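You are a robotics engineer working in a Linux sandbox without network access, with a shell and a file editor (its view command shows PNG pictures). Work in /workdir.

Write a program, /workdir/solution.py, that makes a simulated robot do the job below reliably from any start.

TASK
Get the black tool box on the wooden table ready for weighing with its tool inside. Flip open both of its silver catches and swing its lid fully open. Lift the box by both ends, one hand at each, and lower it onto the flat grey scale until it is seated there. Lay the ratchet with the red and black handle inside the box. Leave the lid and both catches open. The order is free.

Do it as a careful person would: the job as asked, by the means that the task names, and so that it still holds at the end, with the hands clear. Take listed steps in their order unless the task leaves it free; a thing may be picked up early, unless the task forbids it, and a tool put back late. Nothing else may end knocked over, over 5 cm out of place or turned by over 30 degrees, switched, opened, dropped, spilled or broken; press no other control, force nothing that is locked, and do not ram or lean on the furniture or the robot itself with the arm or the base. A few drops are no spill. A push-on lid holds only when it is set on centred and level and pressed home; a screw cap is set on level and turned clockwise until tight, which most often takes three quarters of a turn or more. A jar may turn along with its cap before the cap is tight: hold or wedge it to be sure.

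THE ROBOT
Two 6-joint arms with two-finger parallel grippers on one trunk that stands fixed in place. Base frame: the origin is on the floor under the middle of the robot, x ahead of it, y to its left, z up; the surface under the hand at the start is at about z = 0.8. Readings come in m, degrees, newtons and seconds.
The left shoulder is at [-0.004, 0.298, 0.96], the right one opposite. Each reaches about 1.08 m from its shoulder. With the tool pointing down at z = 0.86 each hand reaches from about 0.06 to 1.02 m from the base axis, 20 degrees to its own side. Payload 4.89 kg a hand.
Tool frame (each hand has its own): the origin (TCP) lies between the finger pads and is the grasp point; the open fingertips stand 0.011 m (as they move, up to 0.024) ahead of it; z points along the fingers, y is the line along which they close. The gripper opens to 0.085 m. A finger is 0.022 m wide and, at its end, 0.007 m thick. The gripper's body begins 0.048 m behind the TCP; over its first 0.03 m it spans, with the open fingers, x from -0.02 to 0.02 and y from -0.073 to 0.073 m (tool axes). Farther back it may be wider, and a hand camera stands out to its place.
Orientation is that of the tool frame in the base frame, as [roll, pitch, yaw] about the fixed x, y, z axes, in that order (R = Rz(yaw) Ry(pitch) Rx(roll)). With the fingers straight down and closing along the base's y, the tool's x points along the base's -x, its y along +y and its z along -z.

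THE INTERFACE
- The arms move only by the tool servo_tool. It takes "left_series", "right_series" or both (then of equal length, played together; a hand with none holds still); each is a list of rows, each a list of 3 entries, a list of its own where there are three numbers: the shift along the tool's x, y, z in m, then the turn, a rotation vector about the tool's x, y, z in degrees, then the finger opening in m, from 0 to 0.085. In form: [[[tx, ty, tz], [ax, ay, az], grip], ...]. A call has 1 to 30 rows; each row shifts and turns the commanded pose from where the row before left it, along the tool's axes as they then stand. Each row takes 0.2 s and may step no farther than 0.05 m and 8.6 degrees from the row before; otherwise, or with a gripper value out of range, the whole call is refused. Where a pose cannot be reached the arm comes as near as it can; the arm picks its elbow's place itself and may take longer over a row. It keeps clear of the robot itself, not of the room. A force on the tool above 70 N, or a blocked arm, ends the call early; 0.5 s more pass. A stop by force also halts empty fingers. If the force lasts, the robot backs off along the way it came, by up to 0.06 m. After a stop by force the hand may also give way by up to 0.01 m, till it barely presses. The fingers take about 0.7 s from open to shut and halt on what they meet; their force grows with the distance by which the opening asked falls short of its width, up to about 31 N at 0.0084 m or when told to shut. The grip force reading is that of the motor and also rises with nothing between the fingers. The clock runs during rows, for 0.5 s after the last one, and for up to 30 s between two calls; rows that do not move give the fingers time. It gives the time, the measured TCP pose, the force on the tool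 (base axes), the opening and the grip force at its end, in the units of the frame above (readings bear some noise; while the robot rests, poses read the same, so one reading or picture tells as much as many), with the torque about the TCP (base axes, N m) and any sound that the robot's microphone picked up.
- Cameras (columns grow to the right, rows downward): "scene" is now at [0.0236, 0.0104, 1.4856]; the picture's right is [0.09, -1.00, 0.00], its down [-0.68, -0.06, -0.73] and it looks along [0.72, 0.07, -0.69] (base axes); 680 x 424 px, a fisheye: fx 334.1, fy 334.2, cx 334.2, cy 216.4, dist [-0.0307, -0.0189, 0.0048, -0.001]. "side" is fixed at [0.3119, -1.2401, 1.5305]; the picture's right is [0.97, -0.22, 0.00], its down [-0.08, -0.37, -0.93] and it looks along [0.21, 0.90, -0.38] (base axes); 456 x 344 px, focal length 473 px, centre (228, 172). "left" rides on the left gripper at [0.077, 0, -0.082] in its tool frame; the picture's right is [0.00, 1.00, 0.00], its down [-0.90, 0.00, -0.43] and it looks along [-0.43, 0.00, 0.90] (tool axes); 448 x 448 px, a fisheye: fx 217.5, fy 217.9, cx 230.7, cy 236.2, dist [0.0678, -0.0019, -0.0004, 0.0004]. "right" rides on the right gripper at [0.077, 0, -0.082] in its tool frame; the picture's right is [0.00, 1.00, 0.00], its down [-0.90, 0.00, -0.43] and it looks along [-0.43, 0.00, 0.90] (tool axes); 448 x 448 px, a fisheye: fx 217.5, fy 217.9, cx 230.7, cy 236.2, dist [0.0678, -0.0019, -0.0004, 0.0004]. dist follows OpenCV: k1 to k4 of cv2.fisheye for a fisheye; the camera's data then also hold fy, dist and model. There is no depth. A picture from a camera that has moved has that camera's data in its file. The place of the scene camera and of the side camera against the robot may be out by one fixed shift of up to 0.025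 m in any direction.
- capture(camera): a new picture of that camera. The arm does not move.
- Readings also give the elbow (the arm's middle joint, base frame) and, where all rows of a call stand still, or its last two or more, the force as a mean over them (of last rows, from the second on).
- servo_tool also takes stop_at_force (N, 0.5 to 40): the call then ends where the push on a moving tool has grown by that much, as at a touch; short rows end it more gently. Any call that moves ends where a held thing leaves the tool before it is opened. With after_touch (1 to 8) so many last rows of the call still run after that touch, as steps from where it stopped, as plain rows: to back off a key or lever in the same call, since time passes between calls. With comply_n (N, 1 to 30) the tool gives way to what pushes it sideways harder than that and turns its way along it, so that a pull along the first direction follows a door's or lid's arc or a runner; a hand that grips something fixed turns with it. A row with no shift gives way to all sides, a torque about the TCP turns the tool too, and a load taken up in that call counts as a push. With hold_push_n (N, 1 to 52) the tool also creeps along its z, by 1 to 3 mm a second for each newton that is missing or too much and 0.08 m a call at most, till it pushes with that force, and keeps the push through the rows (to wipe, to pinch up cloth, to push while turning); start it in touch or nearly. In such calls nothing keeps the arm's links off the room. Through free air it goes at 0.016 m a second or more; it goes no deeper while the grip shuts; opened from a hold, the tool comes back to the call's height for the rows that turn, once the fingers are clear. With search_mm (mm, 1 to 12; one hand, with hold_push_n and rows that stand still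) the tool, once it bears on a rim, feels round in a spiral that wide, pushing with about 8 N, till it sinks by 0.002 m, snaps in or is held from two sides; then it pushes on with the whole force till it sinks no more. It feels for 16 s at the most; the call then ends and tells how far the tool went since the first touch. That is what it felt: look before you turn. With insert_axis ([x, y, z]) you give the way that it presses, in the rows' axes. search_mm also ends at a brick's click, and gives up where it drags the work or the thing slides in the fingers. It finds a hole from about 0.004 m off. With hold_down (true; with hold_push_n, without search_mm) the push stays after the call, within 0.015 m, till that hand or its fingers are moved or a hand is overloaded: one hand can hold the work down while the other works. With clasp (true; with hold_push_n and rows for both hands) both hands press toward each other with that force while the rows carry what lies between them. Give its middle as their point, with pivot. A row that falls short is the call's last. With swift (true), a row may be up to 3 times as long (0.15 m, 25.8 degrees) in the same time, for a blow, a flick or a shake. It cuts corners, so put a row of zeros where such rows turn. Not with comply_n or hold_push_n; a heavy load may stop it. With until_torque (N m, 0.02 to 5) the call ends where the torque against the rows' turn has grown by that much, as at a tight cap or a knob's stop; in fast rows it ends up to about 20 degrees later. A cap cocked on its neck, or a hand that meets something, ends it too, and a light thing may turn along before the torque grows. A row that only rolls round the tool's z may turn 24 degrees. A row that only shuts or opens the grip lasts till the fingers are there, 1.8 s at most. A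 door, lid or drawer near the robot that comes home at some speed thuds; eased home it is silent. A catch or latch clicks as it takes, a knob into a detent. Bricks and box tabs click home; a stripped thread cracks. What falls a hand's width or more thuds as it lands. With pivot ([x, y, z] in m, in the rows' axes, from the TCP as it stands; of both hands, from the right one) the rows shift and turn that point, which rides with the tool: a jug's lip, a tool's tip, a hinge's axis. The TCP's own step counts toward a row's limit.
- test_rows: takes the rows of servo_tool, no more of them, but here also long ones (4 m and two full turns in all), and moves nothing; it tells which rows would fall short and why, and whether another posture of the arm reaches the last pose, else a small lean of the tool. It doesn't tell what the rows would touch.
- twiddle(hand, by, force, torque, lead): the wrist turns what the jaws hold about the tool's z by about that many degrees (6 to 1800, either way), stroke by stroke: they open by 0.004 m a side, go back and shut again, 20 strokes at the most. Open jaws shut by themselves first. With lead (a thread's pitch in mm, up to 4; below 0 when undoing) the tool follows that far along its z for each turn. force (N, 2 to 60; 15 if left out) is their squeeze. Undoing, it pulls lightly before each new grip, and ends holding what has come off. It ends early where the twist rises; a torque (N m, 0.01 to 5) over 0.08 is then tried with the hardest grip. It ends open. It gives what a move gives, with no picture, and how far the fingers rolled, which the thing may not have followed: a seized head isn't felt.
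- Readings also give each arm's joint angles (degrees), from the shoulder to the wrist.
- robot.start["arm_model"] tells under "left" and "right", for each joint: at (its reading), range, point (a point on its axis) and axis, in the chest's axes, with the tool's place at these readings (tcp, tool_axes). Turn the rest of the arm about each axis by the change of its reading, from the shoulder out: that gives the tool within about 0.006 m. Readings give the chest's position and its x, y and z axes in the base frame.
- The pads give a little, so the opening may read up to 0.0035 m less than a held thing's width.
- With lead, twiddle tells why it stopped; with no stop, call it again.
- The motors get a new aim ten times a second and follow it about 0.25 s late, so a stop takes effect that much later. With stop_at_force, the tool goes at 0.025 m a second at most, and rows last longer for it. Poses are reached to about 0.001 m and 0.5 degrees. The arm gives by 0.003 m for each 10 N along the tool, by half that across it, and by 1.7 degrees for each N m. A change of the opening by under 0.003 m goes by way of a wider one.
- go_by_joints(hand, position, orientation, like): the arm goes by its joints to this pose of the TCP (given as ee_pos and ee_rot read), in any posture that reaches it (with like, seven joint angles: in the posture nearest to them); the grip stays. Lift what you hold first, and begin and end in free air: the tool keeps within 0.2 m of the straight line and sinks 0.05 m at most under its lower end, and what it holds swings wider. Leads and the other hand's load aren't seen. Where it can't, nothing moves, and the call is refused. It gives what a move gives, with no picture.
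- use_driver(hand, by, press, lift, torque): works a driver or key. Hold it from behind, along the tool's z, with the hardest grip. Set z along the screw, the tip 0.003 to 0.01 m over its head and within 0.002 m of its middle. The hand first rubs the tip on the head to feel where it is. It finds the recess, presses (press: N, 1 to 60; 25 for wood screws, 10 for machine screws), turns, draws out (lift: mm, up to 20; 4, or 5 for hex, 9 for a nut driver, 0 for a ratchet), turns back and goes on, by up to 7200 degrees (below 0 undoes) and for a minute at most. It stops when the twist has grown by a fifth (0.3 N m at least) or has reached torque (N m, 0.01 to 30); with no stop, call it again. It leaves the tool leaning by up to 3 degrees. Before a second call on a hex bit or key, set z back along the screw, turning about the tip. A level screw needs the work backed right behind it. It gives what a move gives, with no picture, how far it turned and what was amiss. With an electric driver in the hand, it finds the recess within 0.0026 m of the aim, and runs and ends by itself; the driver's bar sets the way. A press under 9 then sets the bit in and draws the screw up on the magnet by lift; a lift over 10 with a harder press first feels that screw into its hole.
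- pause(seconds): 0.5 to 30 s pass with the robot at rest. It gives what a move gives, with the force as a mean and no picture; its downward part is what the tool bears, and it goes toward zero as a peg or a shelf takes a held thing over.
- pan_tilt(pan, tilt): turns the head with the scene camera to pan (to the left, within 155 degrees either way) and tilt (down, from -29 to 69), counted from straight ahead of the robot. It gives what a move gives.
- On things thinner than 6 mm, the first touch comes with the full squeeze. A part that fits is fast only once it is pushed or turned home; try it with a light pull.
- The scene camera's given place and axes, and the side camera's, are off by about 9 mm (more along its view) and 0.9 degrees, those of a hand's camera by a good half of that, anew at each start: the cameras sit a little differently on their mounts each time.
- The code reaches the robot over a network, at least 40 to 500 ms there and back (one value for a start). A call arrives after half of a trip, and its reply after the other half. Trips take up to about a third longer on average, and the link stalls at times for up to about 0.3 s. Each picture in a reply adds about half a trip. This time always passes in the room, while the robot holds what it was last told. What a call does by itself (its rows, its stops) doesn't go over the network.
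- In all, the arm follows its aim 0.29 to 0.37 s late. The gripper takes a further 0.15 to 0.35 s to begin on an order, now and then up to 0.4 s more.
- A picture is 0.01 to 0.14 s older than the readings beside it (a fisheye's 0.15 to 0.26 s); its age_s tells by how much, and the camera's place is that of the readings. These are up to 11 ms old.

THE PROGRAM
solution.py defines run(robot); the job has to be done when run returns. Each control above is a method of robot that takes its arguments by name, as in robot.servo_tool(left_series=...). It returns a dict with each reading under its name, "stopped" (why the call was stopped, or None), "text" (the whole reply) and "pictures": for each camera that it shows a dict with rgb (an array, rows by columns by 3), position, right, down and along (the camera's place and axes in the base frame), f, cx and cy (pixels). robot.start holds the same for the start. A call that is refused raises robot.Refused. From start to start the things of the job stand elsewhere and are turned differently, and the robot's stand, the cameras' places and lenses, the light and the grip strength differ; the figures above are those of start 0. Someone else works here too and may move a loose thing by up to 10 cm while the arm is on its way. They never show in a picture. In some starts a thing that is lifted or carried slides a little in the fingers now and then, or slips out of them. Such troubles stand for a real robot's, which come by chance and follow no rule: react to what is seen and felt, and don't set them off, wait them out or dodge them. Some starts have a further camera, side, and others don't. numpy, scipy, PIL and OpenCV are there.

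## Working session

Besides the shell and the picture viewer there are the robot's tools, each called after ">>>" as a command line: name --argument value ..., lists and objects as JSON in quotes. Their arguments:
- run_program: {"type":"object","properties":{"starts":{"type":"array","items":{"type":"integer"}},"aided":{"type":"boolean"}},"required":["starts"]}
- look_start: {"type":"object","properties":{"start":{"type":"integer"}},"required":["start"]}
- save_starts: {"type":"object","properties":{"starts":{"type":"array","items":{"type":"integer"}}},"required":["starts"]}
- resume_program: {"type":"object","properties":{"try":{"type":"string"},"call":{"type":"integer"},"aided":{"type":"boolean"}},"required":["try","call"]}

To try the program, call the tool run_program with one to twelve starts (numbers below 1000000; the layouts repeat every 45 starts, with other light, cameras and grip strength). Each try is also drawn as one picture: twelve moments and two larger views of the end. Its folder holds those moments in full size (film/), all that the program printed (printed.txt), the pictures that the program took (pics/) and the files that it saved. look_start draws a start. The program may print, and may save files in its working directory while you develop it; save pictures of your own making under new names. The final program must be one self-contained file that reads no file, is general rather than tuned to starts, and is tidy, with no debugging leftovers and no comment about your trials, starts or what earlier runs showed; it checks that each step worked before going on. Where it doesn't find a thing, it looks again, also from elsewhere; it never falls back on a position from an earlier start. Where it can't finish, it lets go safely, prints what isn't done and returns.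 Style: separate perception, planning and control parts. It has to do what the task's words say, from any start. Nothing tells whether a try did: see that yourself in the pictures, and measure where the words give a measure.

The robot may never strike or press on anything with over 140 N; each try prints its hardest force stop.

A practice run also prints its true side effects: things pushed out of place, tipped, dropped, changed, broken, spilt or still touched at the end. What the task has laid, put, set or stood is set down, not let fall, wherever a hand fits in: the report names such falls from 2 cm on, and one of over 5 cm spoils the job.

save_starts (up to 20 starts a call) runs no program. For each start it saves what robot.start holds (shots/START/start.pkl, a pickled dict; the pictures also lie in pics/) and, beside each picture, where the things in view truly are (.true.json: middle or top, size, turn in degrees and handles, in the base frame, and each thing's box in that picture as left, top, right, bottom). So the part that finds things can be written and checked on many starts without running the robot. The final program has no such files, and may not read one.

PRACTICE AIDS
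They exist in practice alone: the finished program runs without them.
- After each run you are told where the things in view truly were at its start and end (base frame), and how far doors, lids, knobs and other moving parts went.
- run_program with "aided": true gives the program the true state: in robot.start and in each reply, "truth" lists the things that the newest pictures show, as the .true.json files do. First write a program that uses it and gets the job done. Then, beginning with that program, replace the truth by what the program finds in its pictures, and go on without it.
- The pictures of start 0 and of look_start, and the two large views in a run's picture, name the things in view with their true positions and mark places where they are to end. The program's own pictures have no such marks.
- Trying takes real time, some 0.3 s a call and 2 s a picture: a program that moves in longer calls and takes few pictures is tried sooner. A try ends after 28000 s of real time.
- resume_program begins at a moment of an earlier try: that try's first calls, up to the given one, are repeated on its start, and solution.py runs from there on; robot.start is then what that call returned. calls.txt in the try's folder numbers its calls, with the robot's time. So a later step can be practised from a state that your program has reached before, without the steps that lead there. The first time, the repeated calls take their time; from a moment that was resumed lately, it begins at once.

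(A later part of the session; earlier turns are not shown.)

>>> run_program --starts '[1,5,8,11,17,25,37,44,19,18,36,41]' --aided true

```text
start 1: the program ran to its end; ended at 316 s after 116 calls; force stops 0; side effects: none; picture: runs/013_start1/film.png
truly, at the start (base frame, m): left tool box catch middle [0.582, 0.244, 0.918], turned to 0.0 degrees (shut 0.0, open 80.0); right tool box catch middle [0.801, 0.11, 0.918], turned to 0.0 degrees (shut 0.0, open 80.0); tool box lid middle [0.747, 0.269, 0.952], turned to -0.0 degrees (shut 0.0, open 105.0); tool box middle [0.749, 0.272, 0.86], turned 59.0 degrees; parts scale middle [0.384, 0.228, 0.809], turned 164.0 degrees; ratchet middle [0.414, -0.167, 0.816], turned 128.0 degrees
truly, at the end (base frame, m): left tool box catch middle [0.251, 0.088, 0.905], turned to 80.0 degrees (shut 0.0, open 80.0); right tool box catch middle [0.545, 0.121, 0.905], turned to 80.0 degrees (shut 0.0, open 80.0); tool box lid middle [0.368, 0.373, 1.033], turned to 105.0 degrees (shut 0.0, open 105.0); tool box middle [0.386, 0.215, 0.878], turned 96.0 degrees; parts scale middle [0.384, 0.228, 0.809], turned 164.0 degrees; ratchet middle [0.411, 0.219, 0.838], turned -174.0 degrees; inside of the tool box top [0.386, 0.215, 0.821], turned 96.0 degrees
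truly, parts that move: left tool box catch turns from 0 (shut) to 80 (open) degrees: 0 at the start, 0 to 80 on the way, 80 at the end; right tool box catch turns from 0 (shut) to 80 (open) degrees: 0 at the start, 0 to 80 on the way, 80 at the end; tool box lid turns from 0 (shut) to 105 (open) degrees: -0 at the start, -0 to 105 on the way, 105 at the end; parts scale tare button slides from 0 (shut) to 2 (open) mm: -0 at the start, -0 to -0 on the way, -0 at the end
plan: carry(0.71,0.25,30) open ratchet carryS(-0.00,0.01,-68) 62s
The open box stands on the scale with the ratchet in it.
calls 116 clock 315.0

start 5: the program ran to its end; ended at 461 s after 180 calls; force stops 0; side effects: none; picture: runs/013_start5/film.png
truly, at the start (base frame, m): left tool box catch middle [0.89, 0.075, 0.918], turned to 0.0 degrees (shut 0.0, open 80.0); right tool box catch middle [0.639, 0.13, 0.918], turned to 0.0 degrees (shut 0.0, open 80.0); tool box lid middle [0.742, -0.002, 0.952], turned to -0.0 degrees (shut 0.0, open 105.0); tool box middle [0.741, -0.006, 0.86], turned -102.0 degrees; parts scale middle [0.389, 0.183, 0.809], turned -21.0 degrees; ratchet middle [0.288, -0.332, 0.816], turned -60.0 degrees
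truly, at the end (base frame, m): left tool box catch middle [0.452, 0.372, 0.905], turned to 80.0 degrees (shut 0.0, open 80.0); right tool box catch middle [0.198, 0.218, 0.905], turned to 80.0 degrees (shut 0.0, open 80.0); tool box lid middle [0.465, 0.064, 1.033], turned to 105.0 degrees (shut 0.0, open 105.0); tool box middle [0.382, 0.2, 0.878], turned -59.0 degrees; parts scale middle [0.389, 0.183, 0.809], turned -21.0 degrees; ratchet middle [0.356, 0.184, 0.838], turned 30.0 degrees; inside of the tool box top [0.382, 0.2, 0.821], turned -59.0 degrees
truly, parts that move: left tool box catch turns from 0 (shut) to 80 (open) degrees: 0 at the start, 0 to 80 on the way, 80 at the end; right tool box catch turns from 0 (shut) to 80 (open) degrees: 0 at the start, 0 to 80 on the way, 80 at the end; tool box lid turns from 0 (shut) to 105 (open) degrees: -0 at the start, -0 to 105 on the way, 105 at the end; parts scale tare button slides from 0 (shut) to 2 (open) mm: -0 at the start, -0 to -0 on the way, -0 at the end
plan: open carry(0.61,0.05,-30) ratchet carryS(-0.01,0.01,-38) 36s
!! #46 the right forearm leant on something, up to 17 N
Setback: the ratchet met something above the box's floor.
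plan: carryS(-0.01,0.01,-38) 0s
Setback: the box is not borne by both hands.
plan: carryS(-0.01,0.01,-38) 0s
The open box stands on the scale with the ratchet in it.
calls 180 clock 460.1

start 8: the program ran to its end; ended at 425 s after 155 calls; force stops 0; side effects: none; picture: runs/013_start8/film.png
truly, at the start (base frame, m): left tool box catch middle [0.79, -0.272, 0.918], turned to 0.0 degrees (shut 0.0, open 80.0); right tool box catch middle [1.046, -0.295, 0.918], turned to 0.0 degrees (shut 0.0, open 80.0); tool box lid middle [0.928, -0.177, 0.952], turned to -0.0 degrees (shut 0.0, open 105.0); tool box middle [0.928, -0.173, 0.86], turned 85.0 degrees; parts scale middle [0.967, 0.176, 0.809], turned -47.0 degrees; ratchet middle [0.643, 0.281, 0.816], turned 103.0 degrees
truly, at the end (base frame, m): left tool box catch middle [0.858, 0.336, 0.906], turned to 80.0 degrees (shut 0.0, open 80.0); right tool box catch middle [0.838, 0.04, 0.906], turned to 80.0 degrees (shut 0.0, open 80.0); tool box lid middle [1.117, 0.171, 1.033], turned to 105.0 degrees (shut 0.0, open 105.0); tool box middle [0.959, 0.181, 0.878], turned -4.0 degrees; parts scale middle [0.967, 0.176, 0.809], turned -47.0 degrees; ratchet middle [0.96, 0.215, 0.838], turned 86.0 degrees; inside of the tool box top [0.958, 0.181, 0.822], turned -4.0 degrees
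truly, parts that move: left tool box catch turns from 0 (shut) to 80 (open) degrees: 0 at the start, 0 to 80 on the way, 80 at the end; right tool box catch turns from 0 (shut) to 80 (open) degrees: 0 at the start, 0 to 80 on the way, 80 at the end; tool box lid turns from 0 (shut) to 105 (open) degrees: -0 at the start, -0 to 105 on the way, 105 at the end; parts scale tare button slides from 0 (shut) to 2 (open) mm: -0 at the start, -0 to -0 on the way, -0 at the end
plan: carry(0.81,-0.05,30) open ratchet carryS(-0.00,-0.00,38) 3s
Setback: the carry is out of reach.
plan: carry(0.81,-0.10,30) carryS(-0.00,-0.00,45) 1s
The open box stands on the scale with the ratchet in it.
calls 155 clock 424.5

start 11: the program ran to its end; ended at 320 s after 123 calls; force stops 0; side effects: none; picture: runs/013_start11/film.png
truly, at the start (base frame, m): left tool box catch middle [0.937, 0.352, 0.918], turned to 0.0 degrees (shut 0.0, open 80.0); right tool box catch middle [0.68, 0.353, 0.918], turned to 0.0 degrees (shut 0.0, open 80.0); tool box lid middle [0.808, 0.246, 0.952], turned to -0.0 degrees (shut 0.0, open 105.0); tool box middle [0.808, 0.242, 0.86], turned -90.0 degrees; parts scale middle [0.428, 0.192, 0.809], turned 52.0 degrees; ratchet middle [0.705, -0.27, 0.816], turned 105.0 degrees
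truly, at the end (base frame, m): left tool box catch middle [0.326, 0.357, 0.905], turned to 80.0 degrees (shut 0.0, open 80.0); right tool box catch middle [0.285, 0.063, 0.905], turned to 80.0 degrees (shut 0.0, open 80.0); tool box lid middle [0.573, 0.173, 1.033], turned to 105.0 degrees (shut 0.0, open 105.0); tool box middle [0.415, 0.195, 0.878], turned -8.0 degrees; parts scale middle [0.428, 0.192, 0.809], turned 53.0 degrees; ratchet middle [0.41, 0.167, 0.838], turned -98.0 degrees; inside of the tool box top [0.415, 0.195, 0.821], turned -8.0 degrees
truly, parts that move: left tool box catch turns from 0 (shut) to 80 (open) degrees: 0 at the start, 0 to 80 on the way, 80 at the end; right tool box catch turns from 0 (shut) to 80 (open) degrees: 0 at the start, 0 to 80 on the way, 80 at the end; tool box lid turns from 0 (shut) to 105 (open) degrees: -0 at the start, -0 to 105 on the way, 105 at the end; parts scale tare button slides from 0 (shut) to 2 (open) mm: -0 at the start, -0 to -0 on the way, -0 at the end
plan: carry(0.81,0.10,-60) open carryS(-0.01,0.01,-60) ratchet 11s
The open box stands on the scale with the ratchet in it.
calls 123 clock 319.1

start 17: the program ran to its end; ended at 308 s after 126 calls; force stops 0; side effects: none; picture: runs/013_start17/film.png
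truly, at the start (base frame, m): left tool box catch middle [0.763, -0.183, 0.918], turned to 0.0 degrees (shut 0.0, open 80.0); right tool box catch middle [1.012, -0.246, 0.918], turned to 0.0 degrees (shut 0.0, open 80.0); tool box lid middle [0.914, -0.111, 0.952], turned to -0.0 degrees (shut 0.0, open 105.0); tool box middle [0.915, -0.107, 0.86], turned 76.0 degrees; parts scale middle [0.934, 0.196, 0.809], turned 16.0 degrees; ratchet middle [0.665, 0.272, 0.816], turned -64.0 degrees
truly, at the end (base frame, m): left tool box catch middle [0.843, 0.379, 0.905], turned to 80.0 degrees (shut 0.0, open 80.0); right tool box catch middle [0.77, 0.091, 0.905], turned to 80.0 degrees (shut 0.0, open 80.0); tool box lid middle [1.068, 0.169, 1.033], turned to 105.0 degrees (shut 0.0, open 105.0); tool box middle [0.914, 0.208, 0.878], turned -14.0 degrees; parts scale middle [0.933, 0.196, 0.809], turned 17.0 degrees; ratchet middle [0.921, 0.239, 0.838], turned 75.0 degrees; inside of the tool box top [0.914, 0.208, 0.821], turned -14.0 degrees
truly, parts that move: left tool box catch turns from 0 (shut) to 80 (open) degrees: 0 at the start, 0 to 80 on the way, 80 at the end; right tool box catch turns from 0 (shut) to 80 (open) degrees: 0 at the start, 0 to 80 on the way, 80 at the end; tool box lid turns from 0 (shut) to 105 (open) degrees: -0 at the start, -0 to 105 on the way, 105 at the end; parts scale tare button slides from 0 (shut) to 2 (open) mm: -0 at the start, -0 to -0 on the way, -0 at the end
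plan: carry(0.81,-0.05,30) open ratchet carryS(-0.02,0.01,-30) 3s
The open box stands on the scale with the ratchet in it.
calls 126 clock 308.3

start 25: the program ran to its end; ended at 301 s after 123 calls; force stops 0; side effects: none; picture: runs/013_start25/film.png
truly, at the start (base frame, m): left tool box catch middle [0.781, 0.181, 0.918], turned to 0.0 degrees (shut 0.0, open 80.0); right tool box catch middle [1.036, 0.206, 0.918], turned to 0.0 degrees (shut 0.0, open 80.0); tool box lid middle [0.898, 0.3, 0.952], turned to -0.0 degrees (shut 0.0, open 105.0); tool box middle [0.898, 0.304, 0.86], turned 95.0 degrees; parts scale middle [0.478, 0.28, 0.809], turned 155.0 degrees; ratchet middle [0.418, -0.243, 0.816], turned 141.0 degrees
truly, at the end (base frame, m): left tool box catch middle [0.321, 0.169, 0.905], turned to 80.0 degrees (shut 0.0, open 80.0); right tool box catch middle [0.617, 0.15, 0.905], turned to 80.0 degrees (shut 0.0, open 80.0); tool box lid middle [0.486, 0.429, 1.033], turned to 105.0 degrees (shut 0.0, open 105.0); tool box middle [0.476, 0.27, 0.878], turned 86.0 degrees; parts scale middle [0.478, 0.28, 0.809], turned 155.0 degrees; ratchet middle [0.508, 0.267, 0.838], turned 176.0 degrees; inside of the tool box top [0.476, 0.27, 0.821], turned 86.0 degrees
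truly, parts that move: left tool box catch turns from 0 (shut) to 80 (open) degrees: 0 at the start, 0 to 80 on the way, 80 at the end; right tool box catch turns from 0 (shut) to 80 (open) degrees: 0 at the start, 0 to 80 on the way, 80 at the end; tool box lid turns from 0 (shut) to 105 (open) degrees: -0 at the start, -0 to 105 on the way, 105 at the end; parts scale tare button slides from 0 (shut) to 2 (open) mm: -0 at the start, -0 to -0 on the way, -0 at the end
plan: carry(0.71,0.05,60) open ratchet carryS(-0.00,0.01,-68) 6s
The open box stands on the scale with the ratchet in it.
calls 123 clock 300.0

start 37: the program ran to its end; ended at 333 s after 134 calls; force stops 0; side effects: none; picture: runs/013_start37/film.png
truly, at the start (base frame, m): left tool box catch middle [0.669, -0.015, 0.918], turned to 0.0 degrees (shut 0.0, open 80.0); right tool box catch middle [0.925, -0.034, 0.918], turned to 0.0 degrees (shut 0.0, open 80.0); tool box lid middle [0.805, 0.082, 0.952], turned to -0.0 degrees (shut 0.0, open 105.0); tool box middle [0.805, 0.086, 0.86], turned 86.0 degrees; parts scale middle [0.46, 0.19, 0.809], turned 171.0 degrees; ratchet middle [0.334, -0.006, 0.816], turned -168.0 degrees
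truly, at the end (base frame, m): left tool box catch middle [0.323, 0.051, 0.905], turned to 80.0 degrees (shut 0.0, open 80.0); right tool box catch middle [0.618, 0.078, 0.905], turned to 80.0 degrees (shut 0.0, open 80.0); tool box lid middle [0.447, 0.334, 1.033], turned to 105.0 degrees (shut 0.0, open 105.0); tool box middle [0.461, 0.175, 0.878], turned 95.0 degrees; parts scale middle [0.46, 0.19, 0.809], turned 171.0 degrees; ratchet middle [0.492, 0.178, 0.838], turned -174.0 degrees; inside of the tool box top [0.461, 0.175, 0.821], turned 95.0 degrees
truly, parts that move: left tool box catch turns from 0 (shut) to 80 (open) degrees: 0 at the start, 0 to 80 on the way, 80 at the end; right tool box catch turns from 0 (shut) to 80 (open) degrees: 0 at the start, 0 to 80 on the way, 80 at the end; tool box lid turns from 0 (shut) to 105 (open) degrees: -0 at the start, -0 to 105 on the way, 105 at the end; parts scale tare button slides from 0 (shut) to 2 (open) mm: -0 at the start, -0 to -0 on the way, -0 at the end
plan: carry(0.71,-0.15,75) open ratchet carryS(-0.00,0.02,-83) 10s
Setback: the ratchet is not where it was.
plan: ratchet carryS(-0.00,0.02,-75) 0s
The open box stands on the scale with the ratchet in it.
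calls 134 clock 332.3

start 44: the program ran to its end; ended at 333 s after 133 calls; force stops 0; side effects: none; picture: runs/013_start44/film.png
truly, at the start (base frame, m): left tool box catch middle [0.911, 0.063, 0.918], turned to 0.0 degrees (shut 0.0, open 80.0); right tool box catch middle [1.062, 0.27, 0.918], turned to 0.0 degrees (shut 0.0, open 80.0); tool box lid middle [0.9, 0.23, 0.952], turned to -0.0 degrees (shut 0.0, open 105.0); tool box middle [0.897, 0.232, 0.86], turned 144.0 degrees; parts scale middle [0.557, 0.001, 0.809], turned 170.0 degrees; ratchet middle [0.535, -0.254, 0.816], turned -18.0 degrees
truly, at the end (base frame, m): left tool box catch middle [0.458, -0.163, 0.905], turned to 80.0 degrees (shut 0.0, open 80.0); right tool box catch middle [0.738, -0.066, 0.905], turned to 80.0 degrees (shut 0.0, open 80.0); tool box lid middle [0.509, 0.14, 1.033], turned to 105.0 degrees (shut 0.0, open 105.0); tool box middle [0.562, -0.01, 0.878], turned 109.0 degrees; parts scale middle [0.557, 0.001, 0.809], turned 170.0 degrees; ratchet middle [0.589, -0.002, 0.838], turned -161.0 degrees; inside of the tool box top [0.562, -0.01, 0.821], turned 109.0 degrees
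truly, parts that move: left tool box catch turns from 0 (shut) to 80 (open) degrees: 0 at the start, 0 to 80 on the way, 80 at the end; right tool box catch turns from 0 (shut) to 80 (open) degrees: 0 at the start, 0 to 80 on the way, 80 at the end; tool box lid turns from 0 (shut) to 105 (open) degrees: -0 at the start, -0 to 105 on the way, 105 at the end; parts scale tare button slides from 0 (shut) to 2 (open) mm: -0 at the start, -0 to -0 on the way, -0 at the end
plan: carry(0.81,0.15,165) carryS(-0.01,0.01,-53) open ratchet 4s
Setback: the tool box has been moved.
plan: carryS(-0.01,0.01,-60) open ratchet 1s
!! #105 heard: thud
Setback: a move was stopped: stopped in row 13 (right hand): the held thing left the tool; the commanded pose is now the measured one.
plan: ratchet 0s
The open box stands on the scale with the ratchet in it.
calls 133 clock 333.0

start 19: the program ran to its end; ended at 364 s after 130 calls; force stops 0; side effects: none; picture: runs/013_start19/film.png
truly, at the start (base frame, m): left tool box catch middle [0.8, 0.385, 0.918], turned to 0.0 degrees (shut 0.0, open 80.0); right tool box catch middle [0.791, 0.128, 0.918], turned to 0.0 degrees (shut 0.0, open 80.0); tool box lid middle [0.902, 0.253, 0.952], turned to -0.0 degrees (shut 0.0, open 105.0); tool box middle [0.906, 0.253, 0.86], turned -2.0 degrees; parts scale middle [0.56, 0.393, 0.809], turned -129.0 degrees; ratchet middle [0.76, -0.204, 0.816], turned -98.0 degrees
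truly, at the end (base frame, m): left tool box catch middle [0.638, 0.567, 0.906], turned to 80.0 degrees (shut 0.0, open 80.0); right tool box catch middle [0.376, 0.427, 0.906], turned to 80.0 degrees (shut 0.0, open 80.0); tool box lid middle [0.634, 0.259, 1.033], turned to 105.0 degrees (shut 0.0, open 105.0); tool box middle [0.559, 0.399, 0.878], turned -62.0 degrees; parts scale middle [0.56, 0.393, 0.809], turned -129.0 degrees; ratchet middle [0.532, 0.384, 0.838], turned 29.0 degrees; inside of the tool box top [0.559, 0.399, 0.822], turned -62.0 degrees
truly, parts that move: left tool box catch turns from 0 (shut) to 80 (open) degrees: 0 at the start, 0 to 80 on the way, 80 at the end; right tool box catch turns from 0 (shut) to 80 (open) degrees: 0 at the start, 0 to 80 on the way, 80 at the end; tool box lid turns from 0 (shut) to 105 (open) degrees: -0 at the start, -0 to 105 on the way, 105 at the end; parts scale tare button slides from 0 (shut) to 2 (open) mm: -0 at the start, -0 to 2 on the way, 2 at the end
plan: open carry(0.41,0.10,0) ratchet carryS(-0.00,-0.01,68) 8s
The open box stands on the scale with the ratchet in it.
calls 130 clock 361.5

start 18: the program ran to its end; ended at 41 s after 15 calls; force stops 0; side effects: none; picture: runs/013_start18/film.png
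truly, at the start (base frame, m): left tool box catch middle [0.834, -0.319, 0.918], turned to 0.0 degrees (shut 0.0, open 80.0); right tool box catch middle [0.906, -0.073, 0.918], turned to 0.0 degrees (shut 0.0, open 80.0); tool box lid middle [0.768, -0.166, 0.952], turned to -0.0 degrees (shut 0.0, open 105.0); tool box middle [0.764, -0.165, 0.86], turned 164.0 degrees; parts scale middle [1.115, -0.296, 0.809], turned -110.0 degrees; ratchet middle [0.983, 0.115, 0.816], turned 72.0 degrees
truly, at the end (base frame, m): left tool box catch middle [0.834, -0.319, 0.918], turned to 0.0 degrees (shut 0.0, open 80.0); right tool box catch middle [0.906, -0.073, 0.918], turned to 0.0 degrees (shut 0.0, open 80.0); tool box lid middle [0.768, -0.166, 0.952], turned to -0.0 degrees (shut 0.0, open 105.0); tool box middle [0.764, -0.165, 0.86], turned 164.0 degrees; parts scale middle [1.115, -0.296, 0.809], turned -110.0 degrees; ratchet middle [0.983, 0.115, 0.816], turned 72.0 degrees
truly, parts that move: left tool box catch turns from 0 (shut) to 80 (open) degrees: 0 at the start, 0 to 0 on the way, 0 at the end; right tool box catch turns from 0 (shut) to 80 (open) degrees: 0 at the start, 0 to 0 on the way, 0 at the end; tool box lid turns from 0 (shut) to 105 (open) degrees: -0 at the start, -0 to -0 on the way, -0 at the end
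plan:  1s
No safe way to go on was found within the arms' reach.
Not done: both catches open, the lid open, the ratchet in the box, the box on the scale.
calls 15 clock 39.6

start 36: the program ran to its end; ended at 191 s after 63 calls; force stops 0; side effects: none; picture: runs/013_start36/film.png
truly, at the start (base frame, m): left tool box catch middle [0.896, -0.877, 0.918], turned to 0.0 degrees (shut 0.0, open 80.0); right tool box catch middle [0.641, -0.848, 0.918], turned to 0.0 degrees (shut 0.0, open 80.0); tool box lid middle [0.756, -0.969, 0.952], turned to -0.0 degrees (shut 0.0, open 105.0); tool box middle [0.756, -0.972, 0.86], turned -97.0 degrees; parts scale middle [0.855, -0.623, 0.809], turned 39.0 degrees; ratchet middle [0.357, -0.585, 0.816], turned 88.0 degrees
truly, at the end (base frame, m): left tool box catch middle [0.915, -0.88, 0.887], turned to 80.0 degrees (shut 0.0, open 80.0); right tool box catch middle [0.621, -0.845, 0.887], turned to 80.0 degrees (shut 0.0, open 80.0); tool box lid middle [0.736, -1.131, 1.015], turned to 105.0 degrees (shut 0.0, open 105.0); tool box middle [0.755, -0.973, 0.86], turned -97.0 degrees; parts scale middle [0.855, -0.623, 0.809], turned 39.0 degrees; ratchet middle [0.728, -0.97, 0.82], turned 174.0 degrees; inside of the tool box top [0.755, -0.973, 0.803], turned -97.0 degrees
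truly, parts that move: left tool box catch turns from 0 (shut) to 80 (open) degrees: 0 at the start, 0 to 80 on the way, 80 at the end; right tool box catch turns from 0 (shut) to 80 (open) degrees: 0 at the start, 0 to 80 on the way, 80 at the end; tool box lid turns from 0 (shut) to 105 (open) degrees: -0 at the start, -0 to 105 on the way, 105 at the end; parts scale tare button slides from 0 (shut) to 2 (open) mm: -0 at the start, -0 to -0 on the way, -0 at the end
plan: open ratchet 1s
plan:  0s
No safe way to go on was found within the arms' reach.
Not done: the box on the scale.
calls 63 clock 190.8

start 41: the program ran to its end; ended at 283 s after 109 calls; force stops 0; side effects: none; picture: runs/013_start41/film.png
truly, at the start (base frame, m): left tool box catch middle [0.638, -0.084, 0.918], turned to 0.0 degrees (shut 0.0, open 80.0); right tool box catch middle [0.873, 0.021, 0.918], turned to 0.0 degrees (shut 0.0, open 80.0); tool box lid middle [0.712, 0.066, 0.952], turned to -0.0 degrees (shut 0.0, open 105.0); tool box middle [0.71, 0.07, 0.86], turned 114.0 degrees; parts scale middle [0.302, 0.132, 0.809], turned 39.0 degrees; ratchet middle [0.557, -0.311, 0.816], turned -102.0 degrees
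truly, at the end (base frame, m): left tool box catch middle [0.289, -0.044, 0.905], turned to 80.0 degrees (shut 0.0, open 80.0); right tool box catch middle [0.466, 0.194, 0.905], turned to 80.0 degrees (shut 0.0, open 80.0); tool box lid middle [0.161, 0.236, 1.033], turned to 105.0 degrees (shut 0.0, open 105.0); tool box middle [0.289, 0.141, 0.878], turned 143.0 degrees; parts scale middle [0.302, 0.132, 0.809], turned 39.0 degrees; ratchet middle [0.263, 0.107, 0.838], turned -126.0 degrees; inside of the tool box top [0.289, 0.141, 0.821], turned 143.0 degrees
truly, parts that move: left tool box catch turns from 0 (shut) to 80 (open) degrees: 0 at the start, 0 to 80 on the way, 80 at the end; right tool box catch turns from 0 (shut) to 80 (open) degrees: 0 at the start, 0 to 80 on the way, 80 at the end; tool box lid turns from 0 (shut) to 105 (open) degrees: -0 at the start, -0 to 105 on the way, 105 at the end; parts scale tare button slides from 0 (shut) to 2 (open) mm: -0 at the start, -0 to -0 on the way, -0 at the end
plan: carryS(-0.00,0.02,105) open ratchet 18s
Setback: the tool box has been moved.
plan: open ratchet 0s
The open box stands on the scale with the ratchet in it.
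calls 109 clock 282.2
```

```bash
cd /workdir; grep -v Tracker.update runs/013_start5/trace.txt | cut -c1-230 | sed -n '/Skills.open_lid/,$p' | grep -v ' pic ' | head -150
```

```text
Skills.open_lid left
  #32 t123 n10 l [0.769 0.125 0.946] F[-0.1  0.   0.2] M[ 0.    0.02 -0.01] w0.0299 
  #33 t124 n1 l [0.77  0.125 0.946] F[-0.2  0.  -0.1] M[-0.01  0.01 -0.02] w0.0299 
  #34 t126 n1 l [0.77  0.124 0.947] F[-0.2 -0.3  1.2] M[-0.01  0.07 -0.04] w0.0095 
  #35 t128 n7 l [0.769 0.123 0.958] F[ 0.2  0.6 -3.2] M[0.11 0.04 0.04] w0.0095 
  #36 t135 n30 l [ 0.701 -0.172  1.146] F[ 1.2 -1.2 -2. ] M[0.09 0.09 0.38] w0.0102 
  #37 t136 n1 l [ 0.701 -0.172  1.145] F[-0.  -0.5  0.2] M[ 0.03 -0.01  0.04] w0.0306 
  #38 t139 n11 l [ 0.707 -0.143  1.213] F[-0.5 -0.4 -0.1] M[-0.01 -0.02  0.01] w0.0306 
Eyes.follow_box -> True lid 105 (0.7402 -0.0068 -102.9) err(0.2 0.2 0.1) sp1.1
Job.carry
  #41 t146 n22 l [ 0.922 -0.089  1.027] F[ 0.3 -0.1  0.2] M[ 0.01  0.02 -0.03] w0.0452 
  #42 t151 n23 r [ 0.537 -0.006  1.026] F[ 0.5  0.2 -0.4] M[0.02 0.02 0.01] w0.0450 
Eyes.follow_box -> True lid 105 (0.7407 -0.0071 -102.9) err(0.7 -0.1 0.1) sp0.7
Eyes.search_scale -> True (0.3885 0.1845 -21.3) err(-0.5 1.5 -0.2)
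Porter.take
  #46 t159 n11 l [ 0.923 -0.09   0.913] F[-0.1  0.   0.2] M[-0.01  0.    0.03] w0.0452 r [ 0.536 -0.006  0.907] F[ 0.   0.  -0.3] M[ 0.    0.   -0.01] w0.0450 ['the right forearm leant on something, up to 17 N']
  #47 t160 n1 l [ 0.924 -0.089  0.912] F[ 0.4 -0.4 -0.3] M[-0.05  0.    0.04] w0.0452 r [ 0.537 -0.005  0.908] F[ 0.4 -0.2  0.6] M[0.02 0.02 0.03] w0.0450 
  #48 t161 n1 l [ 0.922 -0.089  0.913] F[ 0.2 -0.1  0.8] M[ 0.47  0.38 -0.67] w0.0179 r [ 0.537 -0.005  0.907] F[-0.9  0.8  0.4] M[0.14 0.89 0.27] w0.0091 
  #49 t164 n9 l [ 0.923 -0.088  0.932] F[ 2.2  0.5 -7.9] M[ 0.    0.45 -0.63] w0.0179 r [ 0.537 -0.005  0.926] F[ -2.    1.5 -13.9] M[-0.02  0.84  0.23] w0.0093 
  #50 t167 n10 l [ 0.923 -0.088  0.958] F[-0.3  1.  -8. ] M[-0.01  0.45 -0.62] w0.0179 r [ 0.537 -0.005  0.954] F[  1.2   0.7 -14.4] M[-0.05  0.82  0.44] w0.0100 
  #51 t170 n12 l [ 0.912 -0.029  0.958] F[-2.4  0.9 -7.9] M[ 0.02  0.59 -0.57] w0.0179 r [ 0.518 -0.045  0.954] F[  2.5  -0.4 -14.8] M[0.06 0.85 0.39] w0.0100 
  #52 t173 n12 l [0.888 0.034 0.959] F[-2.   0.4 -7.9] M[-0.27  0.51 -0.6 ] w0.0179 r [ 0.511 -0.082  0.955] F[  1.7  -0.1 -14.3] M[0.   0.88 0.42] w0.0100 
  #53 t176 n12 l [0.852 0.095 0.959] F[-1.3  0.2 -7.8] M[-0.55  0.32 -0.61] w0.0182 r [ 0.515 -0.112  0.954] F[  1.3  -0.1 -14.2] M[-0.08  0.91  0.39] w0.0100 
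  #54 t180 n12 l [0.802 0.152 0.959] F[-3.1 -1.3 -7.9] M[-0.56  0.22 -0.65] w0.0182 r [ 0.529 -0.133  0.954] F[  2.6   1.4 -14.6] M[-0.36  0.79  0.36] w0.0100 
  #55 t183 n12 l [0.743 0.201 0.958] F[-2.3 -2.  -8. ] M[-0.59  0.07 -0.6 ] w0.0182 r [ 0.549 -0.143  0.954] F[  2.    2.5 -14.7] M[-0.58  0.65  0.38] w0.0095 
  #56 t186 n12 l [0.742 0.201 0.923] F[-0.9 -0.9 -7.7] M[-0.56  0.13 -0.6 ] w0.0182 r [ 0.55  -0.143  0.92 ] F[  0.9   0.7 -14.7] M[-0.58  0.63  0.38] w0.0095 
  #57 t188 n4 l [0.742 0.201 0.92 ] F[-1.4 -1.6 -7.6] M[-0.56  0.12 -0.62] w0.0182 r [ 0.55  -0.144  0.916] F[  1.6   1.2 -14.7] M[-0.56  0.62  0.39] w0.0095 
  #58 t190 n4 l [0.743 0.201 0.918] F[-1.2 -1.2 -7.9] M[-0.5   0.06 -0.66] w0.0181 r [ 0.549 -0.143  0.911] F[  1.3   1.1 -14.4] M[-0.57  0.6   0.38] w0.0095 
  #59 t191 n4 l [0.743 0.201 0.915] F[-1.4 -2.  -8. ] M[-0.36  0.28 -0.7 ] w0.0182 r [ 0.55  -0.144  0.908] F[  2.    2.  -12.2] M[-0.51  0.75  0.34] w0.0095 
  #60 t193 n4 l [0.743 0.201 0.913] F[-0.1 -0.3 -7.2] M[-0.45  0.33 -0.67] w0.0182 r [ 0.55  -0.143  0.908] F[ 2.2  1.  -3.6] M[-0.5   0.86  0.46] w0.0095 
  #61 t194 n4 l [0.743 0.201 0.913] F[0.  1.6 1.4] M[-0.29  0.53 -0.7 ] w0.0182 r [ 0.55  -0.144  0.908] F[ 1.8  3.3 -1.5] M[-0.53  0.77  0.44] w0.0095 
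Porter.lower -> [0.001 0.001]
Porter.leave
  #62 t197 n1 l [0.742 0.201 0.913] F[ 0.   0.2 -1.6] M[-0.01 -0.01  0.01] w0.0452 r [ 0.549 -0.144  0.908] F[-0.6 -0.4 -2.8] M[-0.01 -0.02  0.03] w0.0447 
  #63 t198 n1 l [0.741 0.201 0.913] F[-0.3  0.  -0.2] M[0.01 0.02 0.01] w0.0452 r [ 0.549 -0.144  0.908] F[ 0.  -0.1  0. ] M[-0.04  0.   -0.01] w0.0447 
  #64 t201 n10 l [0.743 0.202 1.025] F[0.  0.  0.2] M[ 0.   -0.01 -0.01] w0.0452 r [ 0.55  -0.143  1.022] F[-0.3  0.2  0.3] M[ 0.    0.04 -0.02] w0.0447 
Eyes.follow_box -> True lid 105 (0.6106 0.0505 -29.8) err(0.6 0.5 -0.8) sp1.0
Job.put_ratchet_in
  #68 t208 n26 l [0.301 0.273 1.256] F[-0.6  0.3 -0.3] M[ 0.01  0.01 -0.01] w0.0853 
  #69 t214 n24 r [ 0.309 -0.369  1.028] F[-0.1 -0.1  0.2] M[-0.01  0.02  0.01] w0.0475 
Eyes.search_ratchet -> True in=False (0.2847 -0.3274 -60.4) err(-3.3 4.6 -0.4)
  #71 t222 n11 r [ 0.304 -0.361  0.88 ] F[-0.1 -0.1 -0.3] M[-0.04  0.01  0.  ] w0.0475 
Eyes.search_ratchet -> True in=False (0.2801 -0.3206 -60.8) err(-7.9 11.4 -0.8)
Skills.pick right
  #73 t226 n6 r [ 0.299 -0.356  0.829] F[ 0.1 -0.1 -0.1] M[-0.02  0.    0.03] w0.0475 
  #74 t228 n1 r [ 0.299 -0.356  0.829] F[0.4 0.1 0.4] M[-0.01 -0.03  0.08] w0.0163 
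  #75 t231 n8 r [ 0.299 -0.355  0.845] F[-0.1 -0.  -2.1] M[ 0.01  0.   -0.02] w0.0163 
  #76 t232 n3 r [ 0.299 -0.353  0.88 ] F[ 0.7 -0.3 -2.2] M[-0.02  0.    0.02] w0.0163 
  #77 t237 n20 r [ 0.458 -0.123  1.122] F[-0.6  0.4 -2.6] M[ 0.01 -0.01  0.03] w0.0163 
  #78 t242 n19 r [0.607 0.05  0.988] F[ 0.1  0.2 -2.5] M[-0.03  0.    0.  ] w0.0163 
Eyes.follow_box -> True lid 105 (0.6105 0.0501 -29.7) err(0.5 0.1 -0.7) sp0.8
Skills.lay right
  #81 t243 n1 r [0.607 0.049 0.988] F[ 0.7  0.7 -2.2] M[-0.02  0.   -0.02] w0.0163 
  #82 t248 n17 r [0.607 0.05  0.907] F[ 1.1  0.4 -1.6] M[-0.01 -0.02  0.04] w0.0163 ['stopped in row 17 (right hand): the force on the tool changed by as much as was asked; the commanded pose now ']
  #83 t249 n17 r [0.607 0.049 0.907] F[-0.6 -0.2 -1.6] M[-0.02 -0.03  0.  ] w0.0163 ['stopped in row 2 (right hand): the force on the tool changed by as much as was asked; the commanded pose now l']
  #84 t250 n17 r [0.607 0.049 0.907] F[ 0.   0.8 -2.7] M[-0.02  0.    0.01] w0.0163 ['stopped in row 3 (right hand): the force on the tool changed by as much as was asked; the commanded pose now l']
SETBACK the ratchet met something above the box's floor
Job.let_go
  #85 t251 n18 r [0.607 0.049 0.907] F[-0.4 -0.2 -2.6] M[-0.03  0.07 -0.02] w0.0163 ['stopped in row 3 (right hand): the force on the tool changed by as much as was asked; the commanded pose now l']
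  #86 t253 n1 r [0.607 0.048 0.907] F[ 0.2 -0.4 -0.3] M[-0.01  0.02  0.  ] w0.0350 
  #87 t259 n9 r [0.608 0.049 1.028] F[-0.2 -0.   0. ] M[-0.03  0.    0.  ] w0.0350 
Job.survey
  #88 t264 n23 r [ 0.299 -0.271  1.261] F[-0.6 -0.4  0.1] M[0.02 0.   0.03] w0.0854 
Eyes.search_box -> True lid 105 (0.6113 0.0491 -29.6) err(1.3 -0.9 -0.6) sp1.2
Eyes.search_scale -> True (0.3899 0.1823 -21.3) err(0.9 -0.7 -0.2)
Eyes.search_ratchet -> True in=True (0.6784 0.1114 -138.0) err(5.4 2.4 -0.0)
Job.put_ratchet_in
  #93 t277 n29 l [0.653 0.088 1.031] F[ 0.  -0.1 -0.3] M[-0.01 -0.02 -0.03] w0.0479 
Eyes.search_ratchet -> True in=True (0.6756 0.1102 -138.8) err(2.6 1.2 -0.8)
  #95 t285 n11 l [0.649 0.088 0.883] F[ 0.3  0.1 -0.1] M[0.03 0.01 0.  ] w0.0479 
Eyes.search_ratchet -> True in=True (0.6767 0.1102 -136.9) err(3.7 1.2 1.1)
Skills.pick left
  #97 t289 n6 l [0.651 0.087 0.833] F[ 0.   0.  -0.1] M[-0.01  0.02  0.01] w0.0479 
  #98 t291 n1 l [0.651 0.087 0.833] F[-0.5  0.3 -0.1] M[ 0.05 -0.01 -0.04] w0.0156 
  #99 t293 n7 l [0.652 0.087 0.847] F[ 0.   0.2 -2.4] M[-0.01 -0.01  0.02] w0.0156 
  #100 t295 n3 l [0.651 0.086 0.882] F[ 0.6  0.  -2.3] M[-0.01 -0.03  0.03] w0.0156 
  #101 t300 n22 l [0.652 0.065 0.987] F[ 0.1  0.2 -2.4] M[ 0.   -0.02 -0.02] w0.0156 
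  #102 t305 n22 l [0.629 0.052 1.097] F[ 0.  -0.4 -2.6] M[0.03 0.01 0.02] w0.0156 
  #103 t310 n21 l [0.611 0.049 0.987] F[ 0.1 -0.1 -2.4] M[-0.04 -0.01 -0.01] w0.0156 
Eyes.follow_box -> True lid 105 (0.6109 0.0492 -29.6) err(0.9 -0.8 -0.6) sp0.9
Skills.lay left
  #106 t312 n1 l [0.611 0.049 0.987] F[ 0.   0.7 -1.7] M[0.   0.   0.04] w0.0156 
  #107 t316 n17 l [0.611 0.05  0.901] F[-0.2 -0.4 -2.1] M[ 0.01  0.03 -0.02] w0.0156 
  #108 t320 n16 l [0.611 0.05  0.833] F[-0.8  1.1 -1.7] M[ 0.    0.   -0.01] w0.0156 ['stopped in row 16 (left hand): the force on the tool changed by as much as was asked; the commanded pose now l']
  #109 t322 n1 l [0.611 0.05  0.833] F[ 0.2  0.2 -0.7] M[ 0.01  0.   -0.01] w0.0322 
  #110 t326 n14 l [0.61  0.049 1.027] F[-0.2  0.   0.2] M[ 0.03 -0.04  0.01] w0.0322 
Eyes.search_ratchet -> True in=True (0.5940 0.0185 57.7) err(-1.0 -4.5 -1.2)
plan: carryS(-0.01,0.01,-38) 0s
Job.carry
  #112 t331 n19 l [0.742 0.202 1.027] F[-0.2  0.3 -0.1] M[-0.01 -0.05  0.  ] w0.0453 
  #113 t335 n15 r [ 0.547 -0.141  1.027] F[ 0.4  0.3 -0.1] M[-0.01  0.   -0.01] w0.0450 
Eyes.follow_box -> True lid 105 (0.6103 0.0493 -29.5) err(0.3 -0.7 -0.5) sp0.6
Eyes.search_scale -> True (0.3899 0.1824 -20.1) err(0.9 -0.6 0.9)
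Porter.take
  #117 t343 n11 l [0.742 0.202 0.903] F[0.2 0.1 0.1] M[ 0.01 -0.02 -0.01] w0.0453 r [ 0.548 -0.144  0.904] F[-0.   0.   0.4] M[-0.02  0.04  0.01] w0.0450 
  #118 t344 n1 l [0.742 0.203 0.905] F[-0.7  0.3  0.4] M[0.01 0.04 0.  ] w0.0453 r [ 0.547 -0.142  0.904] F[-0.6  0.1 -1.2] M[ 0.   -0.02 -0.02] w0.0450 
  #119 t346 n1 l [0.742 0.203 0.904] F[0.3 0.4 0.3] M[0.14 0.21 0.04] w0.0039 r [ 0.547 -0.142  0.904] F[-0.4 -0.6  0.2] M[0.01 0.1  0.05] w0.0044 
  #120 t348 n9 l [0.743 0.203 0.924] F[  0.1   0.6 -12.2] M[ 0.01 -0.07  0.01] w0.0039 r [ 0.548 -0.142  0.924] F[ -0.6  -0.8 -12.4] M[0.01 0.06 0.  ] w0.0044 
  #121 t350 n10 l [0.742 0.202 0.951] F[-0.9  0.8  0.7] M[ 0.    0.02 -0.03] w0.0001 r [ 0.547 -0.142  0.949] F[  1.6   2.  -15.3] M[-0.69  0.42  0.02] w0.0057 ['stopped in row 9 (left hand): the held thing left the tool; the comm
  #122 t352 n4 l [0.742 0.202 0.951] F[ 0.1  0.  -0.1] M[-0.02  0.03 -0.03] w0.0001 r [ 0.546 -0.143  0.944] F[ -1.7  -3.  -12.8] M[-0.61  0.32  0.05] w0.0050 
  #123 t354 n4 l [0.742 0.202 0.951] F[-0.   0.   0.2] M[-0.01 -0.01 -0.02] w0.0001 r [ 0.547 -0.143  0.94 ] F[ -2.   -2.7 -12.7] M[-0.62  0.34  0.09] w0.0048 
  #124 t355 n4 l [0.742 0.202 0.951] F[0.  0.  0.2] M[ 0.   -0.01 -0.02] w0.0001 r [ 0.548 -0.143  0.936] F[ -1.9  -3.  -12.5] M[-0.59  0.33  0.13] w0.0045 
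  #125 t357 n4 l [0.742 0.202 0.951] F[0.1 0.  0. ] M[-0.01  0.01  0.02] w0.0001 r [ 0.547 -0.143  0.932] F[ -2.2  -2.7 -12.7] M[-0.59  0.28  0.15] w0.0041 
  #126 t358 n4 l [0.742 0.202 0.951] F[-0.2 -0.1  0. ] M[-0.01 -0.02  0.03] w0.0001 r [ 0.547 -0.142  0.929] F[ -2.   -3.1 -12.3] M[-0.38  0.21  0.11] w0.0041 
  #127 t360 n4 l [0.742 0.202 0.951] F[ 0. -0.  0.] M[ 0.    0.03 -0.01] w0.0001 r [ 0.547 -0.142  0.925] F[ -2.2  -3.3 -11.8] M[-0.17 -0.04  0.08] w0.0041 
  #128 t362 n4 l [0.742 0.202 0.951] F[ 0.   0.1 -0.2] M[-0.03 -0.02  0.01] w0.0001 r [ 0.547 -0.142  0.921] F[ -2.4  -3.6 -11.3] M[-0.08 -0.02  0.03] w0.0041 
  #129 t363 n4 l [0.742 0.202 0.951] F[0.  0.2 0.1] M[ 0.02 -0.01  0.03] w0.0001 r [ 0.547 -0.141  0.918] F[ -2.4  -3.5 -11.5] M[-0.07 -0.09  0.11] w0.0041 
  #130 t365 n4 l [0.742 0.202 0.951] F[0.  0.  0.1] M[-0.03 -0.02 -0.03] w0.0001 r [ 0.547 -0.141  0.913] F[ -2.3  -3.4 -10.9] M[ 0.03 -0.14  0.15] w0.0041 
  #131 t367 n4 l [0.742 0.202 0.951] F[ 0.2 -0.2 -0. ] M[0.01 0.   0.02] w0.0001 r [ 0.547 -0.142  0.91 ] F[ -2.7  -4.  -10.1] M[ 0.23 -0.21  0.15] w0.0041 
  #132 t368 n4 l [0.742 0.202 0.951] F[0.  0.1 0.1] M[-0.01  0.   -0.02] w0.0001 r [ 0.547 -0.141  0.907] F[ -3.   -4.  -10.1] M[ 0.43 -0.34  0.09] w0.0041 
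  #133 t370 n4 l [0.742 0.202 0.951] F[ 0.2 -0.  -0.2] M[ 0.05  0.   -0.03] w0.0001 r [ 0.548 -0.141  0.907] F[-4.1 -3.6 -4.5] M[ 0.26 -0.64  0.06] w0.0041 
  #134 t372 n4 l [0.742 0.202 0.951] F[-0.1  0.1 -0. ] M[0.02 0.   0.02] w0.0001 r [ 0.548 -0.141  0.907] F[-2.8 -5.7 -0.9] M[0.51 0.12 0.22] w0.0041 
Porter.lower -> [0.047 0.003]
Porter.leave
  #135 t374 n1 l [0.742 0.202 0.951] F[-0.3 -0.2 -0.1] M[0. 0. 0.] w0.0457 r [ 0.547 -0.141  0.907] F[-0.1 -0.4 -2.2] M[ 0.   -0.01  0.01] w0.0448 
  #136 t375 n1 l [0.742 0.202 0.951] F[ 0.1  0.  -0. ] M[ 0.05  0.02 -0.02] w0.0457 r [ 0.547 -0.141  0.907] F[ 0.2  0.2 -0.1] M[ 0.02 -0.01  0.01] w0.0448 
  #137 t378 n10 l [0.742 0.202 1.075] F[-0.3 -0.1  0.2] M[0.01 0.   0.  ] w0.0457 r [ 0.55  -0.137  1.024] F[-0.2 -0.1  0.1] M[0.04 0.02 0.04] w0.0448 
SETBACK the box is not borne by both hands
Job.let_go
Job.survey
  #138 t382 n17 l [0.299 0.27  1.26 ] F[-0.5 -0.1 -0.4] M[0.   0.01 0.  ] w0.0852 
  #139 t385 n13 r [ 0.296 -0.276  1.255] F[-0.6 -0.2  0.1] M[-0.02 -0.03  0.02] w0.0847 
Eyes.search_box -> True lid 105 (0.6112 0.0496 -29.7) err(0.2 -0.4 -0.7) sp1.2
Eyes.search_scale -> True (0.3899 0.1823 -20.1) err(0.9 -0.7 0.9)
Eyes.search_ratchet -> True in=True (0.5935 0.0191 61.1) err(-2.5 -3.9 2.1)
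plan: carryS(-0.01,0.01,-38) 0s
Job.carry
  #144 t397 n20 l [0.742 0.203 1.025] F[ 0.4 -0.1 -0.1] M[ 0.03  0.   -0.01] w0.0452 
  #145 t400 n13 r [ 0.55  -0.144  1.029] F[ 0.6  0.2 -0.1] M[0.   0.02 0.  ] w0.0448 
Eyes.follow_box -> True lid 105 (0.6109 0.0498 -29.6) err(-0.1 -0.2 -0.6) sp0.7
Eyes.search_scale -> True (0.3899 0.1836 -21.3) err(0.9 0.6 -0.2)
Porter.take
  #149 t408 n11 l [0.742 0.203 0.903] F[0.1 0.  0. ] M[-0.01  0.01  0.02] w0.0452 r [ 0.548 -0.142  0.904] F[ 0.3 -0.4  0.2] M[-0.01  0.   -0.02] w0.0448 
  #150 t409 n1 l [0.743 0.203 0.904] F[-0.3 -0.6  0.8] M[0.01 0.03 0.01] w0.0452 r [ 0.547 -0.142  0.904] F[-1.  -0.5  0.6] M[0.01 0.   0.04] w0.0448 
  #151 t411 n1 l [0.743 0.203 0.904] F[ 0.1 -0.2 -0.1] M[-0.09 -0.23  0.21] w0.0037 r [ 0.548 -0.142  0.904] F[0.2 0.2 0.1] M[0.13 0.21 0.11] w0.0039 
  #152 t414 n9 l [0.743 0.203 0.924] F[  0.6  -0.2 -13.5] M[ 0.34 -0.23  0.31] w0.0037 r [ 0.548 -0.141  0.924] F[ -0.8   0.  -11.1] M[0.13 0.02 0.1 ] w0.0039 
  #153 t417 n10 l [0.743 0.203 0.952] F[  1.6   0.6 -14.2] M[ 0.41 -0.3   0.28] w0.0037 r [ 0.547 -0.142  0.95 ] F[ -1.9  -0.8 -10.5] M[ 0.23 -0.03  0.07] w0.0039 
  #154 t420 n12 l [0.704 0.223 0.952] F[  2.    1.3 -13.8] M[ 0.39 -0.19  0.22] w0.0037 r [ 0.467 -0.095  0.95 ] F[ -2.6  -1.3 -10.8] M[ 0.09 -0.19  0.2 ] w0.0039 
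Eyes.search_scale -> True (0.3899 0.1836 -20.0) err(0.9 0.6 1.0)
  #156 t424 n12 l [0.662 0.239 0.952] F[  1.6   0.8 -13.7] M[ 0.37 -0.23  0.26] w0.0037 r [ 0.387 -0.045  0.95 ] F[ -1.8  -0.7 -11.2] M[ 0.02 -0.1   0.11] w0.0039 
Eyes.search_scale -> True (0.3899 0.1836 -20.0) err(0.9 0.6 1.0)
  #158 t427 n12 l [0.618 0.254 0.952] F[  3.    1.3 -14.4] M[ 0.33 -0.29  0.22] w0.0037 r [0.309 0.007 0.95 ] F[ -3.2  -1.1 -10.4] M[ 0.13 -0.22  0.23] w0.0039 
Eyes.search_scale -> True (0.3899 0.1836 -20.0) err(0.9 0.6 1.0)
  #160 t431 n12 l [0.572 0.269 0.951] F[  2.4   0.4 -14.1] M[ 0.3  -0.35  0.24] w0.0037 r [0.233 0.063 0.949] F[ -2.6  -0.1 -10.5] M[ 0.04 -0.26  0.21] w0.0039 
Eyes.search_scale -> True (0.3899 0.1836 -20.0) err(0.9 0.6 1.0)
  #162 t434 n8 l [0.572 0.267 0.936] F[  2.4   0.7 -14.3] M[ 0.24 -0.35  0.16] w0.0037 r [0.233 0.063 0.933] F[ -2.3  -0.5 -10.8] M[ 0.1  -0.25  0.11] w0.0039 
  #163 t435 n4 l [0.572 0.268 0.931] F[  2.7   0.7 -14.2] M[ 0.23 -0.32  0.21] w0.0037 r [0.233 0.062 0.929] F[ -2.5  -0.9 -10.7] M[ 0.11 -0.2   0.12] w0.0039 
  #164 t437 n4 l [0.572 0.268 0.927] F[  4.    1.2 -14.1] M[ 0.24 -0.27  0.25] w0.0037 r [0.233 0.062 0.926] F[ -4.1  -1.  -11.2] M[ 0.02 -0.17  0.14] w0.0039 
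  #165 t439 n4 l [0.572 0.268 0.924] F[  4.6   1.6 -10.4] M[ 0.19 -0.09  0.22] w0.0037 r [0.233 0.063 0.926] F[-4.3 -2.9 -0. ] M[-0.1   0.07  0.16] w0.0039 
  #166 t440 n4 l [0.573 0.268 0.922] F[ 4.8  2.6 -7.6] M[ 0.15 -0.02  0.14] w0.0037 r [0.234 0.063 0.927] F[-3.3 -1.3  1.6] M[-0.02  0.12  0.04] w0.0039 
```

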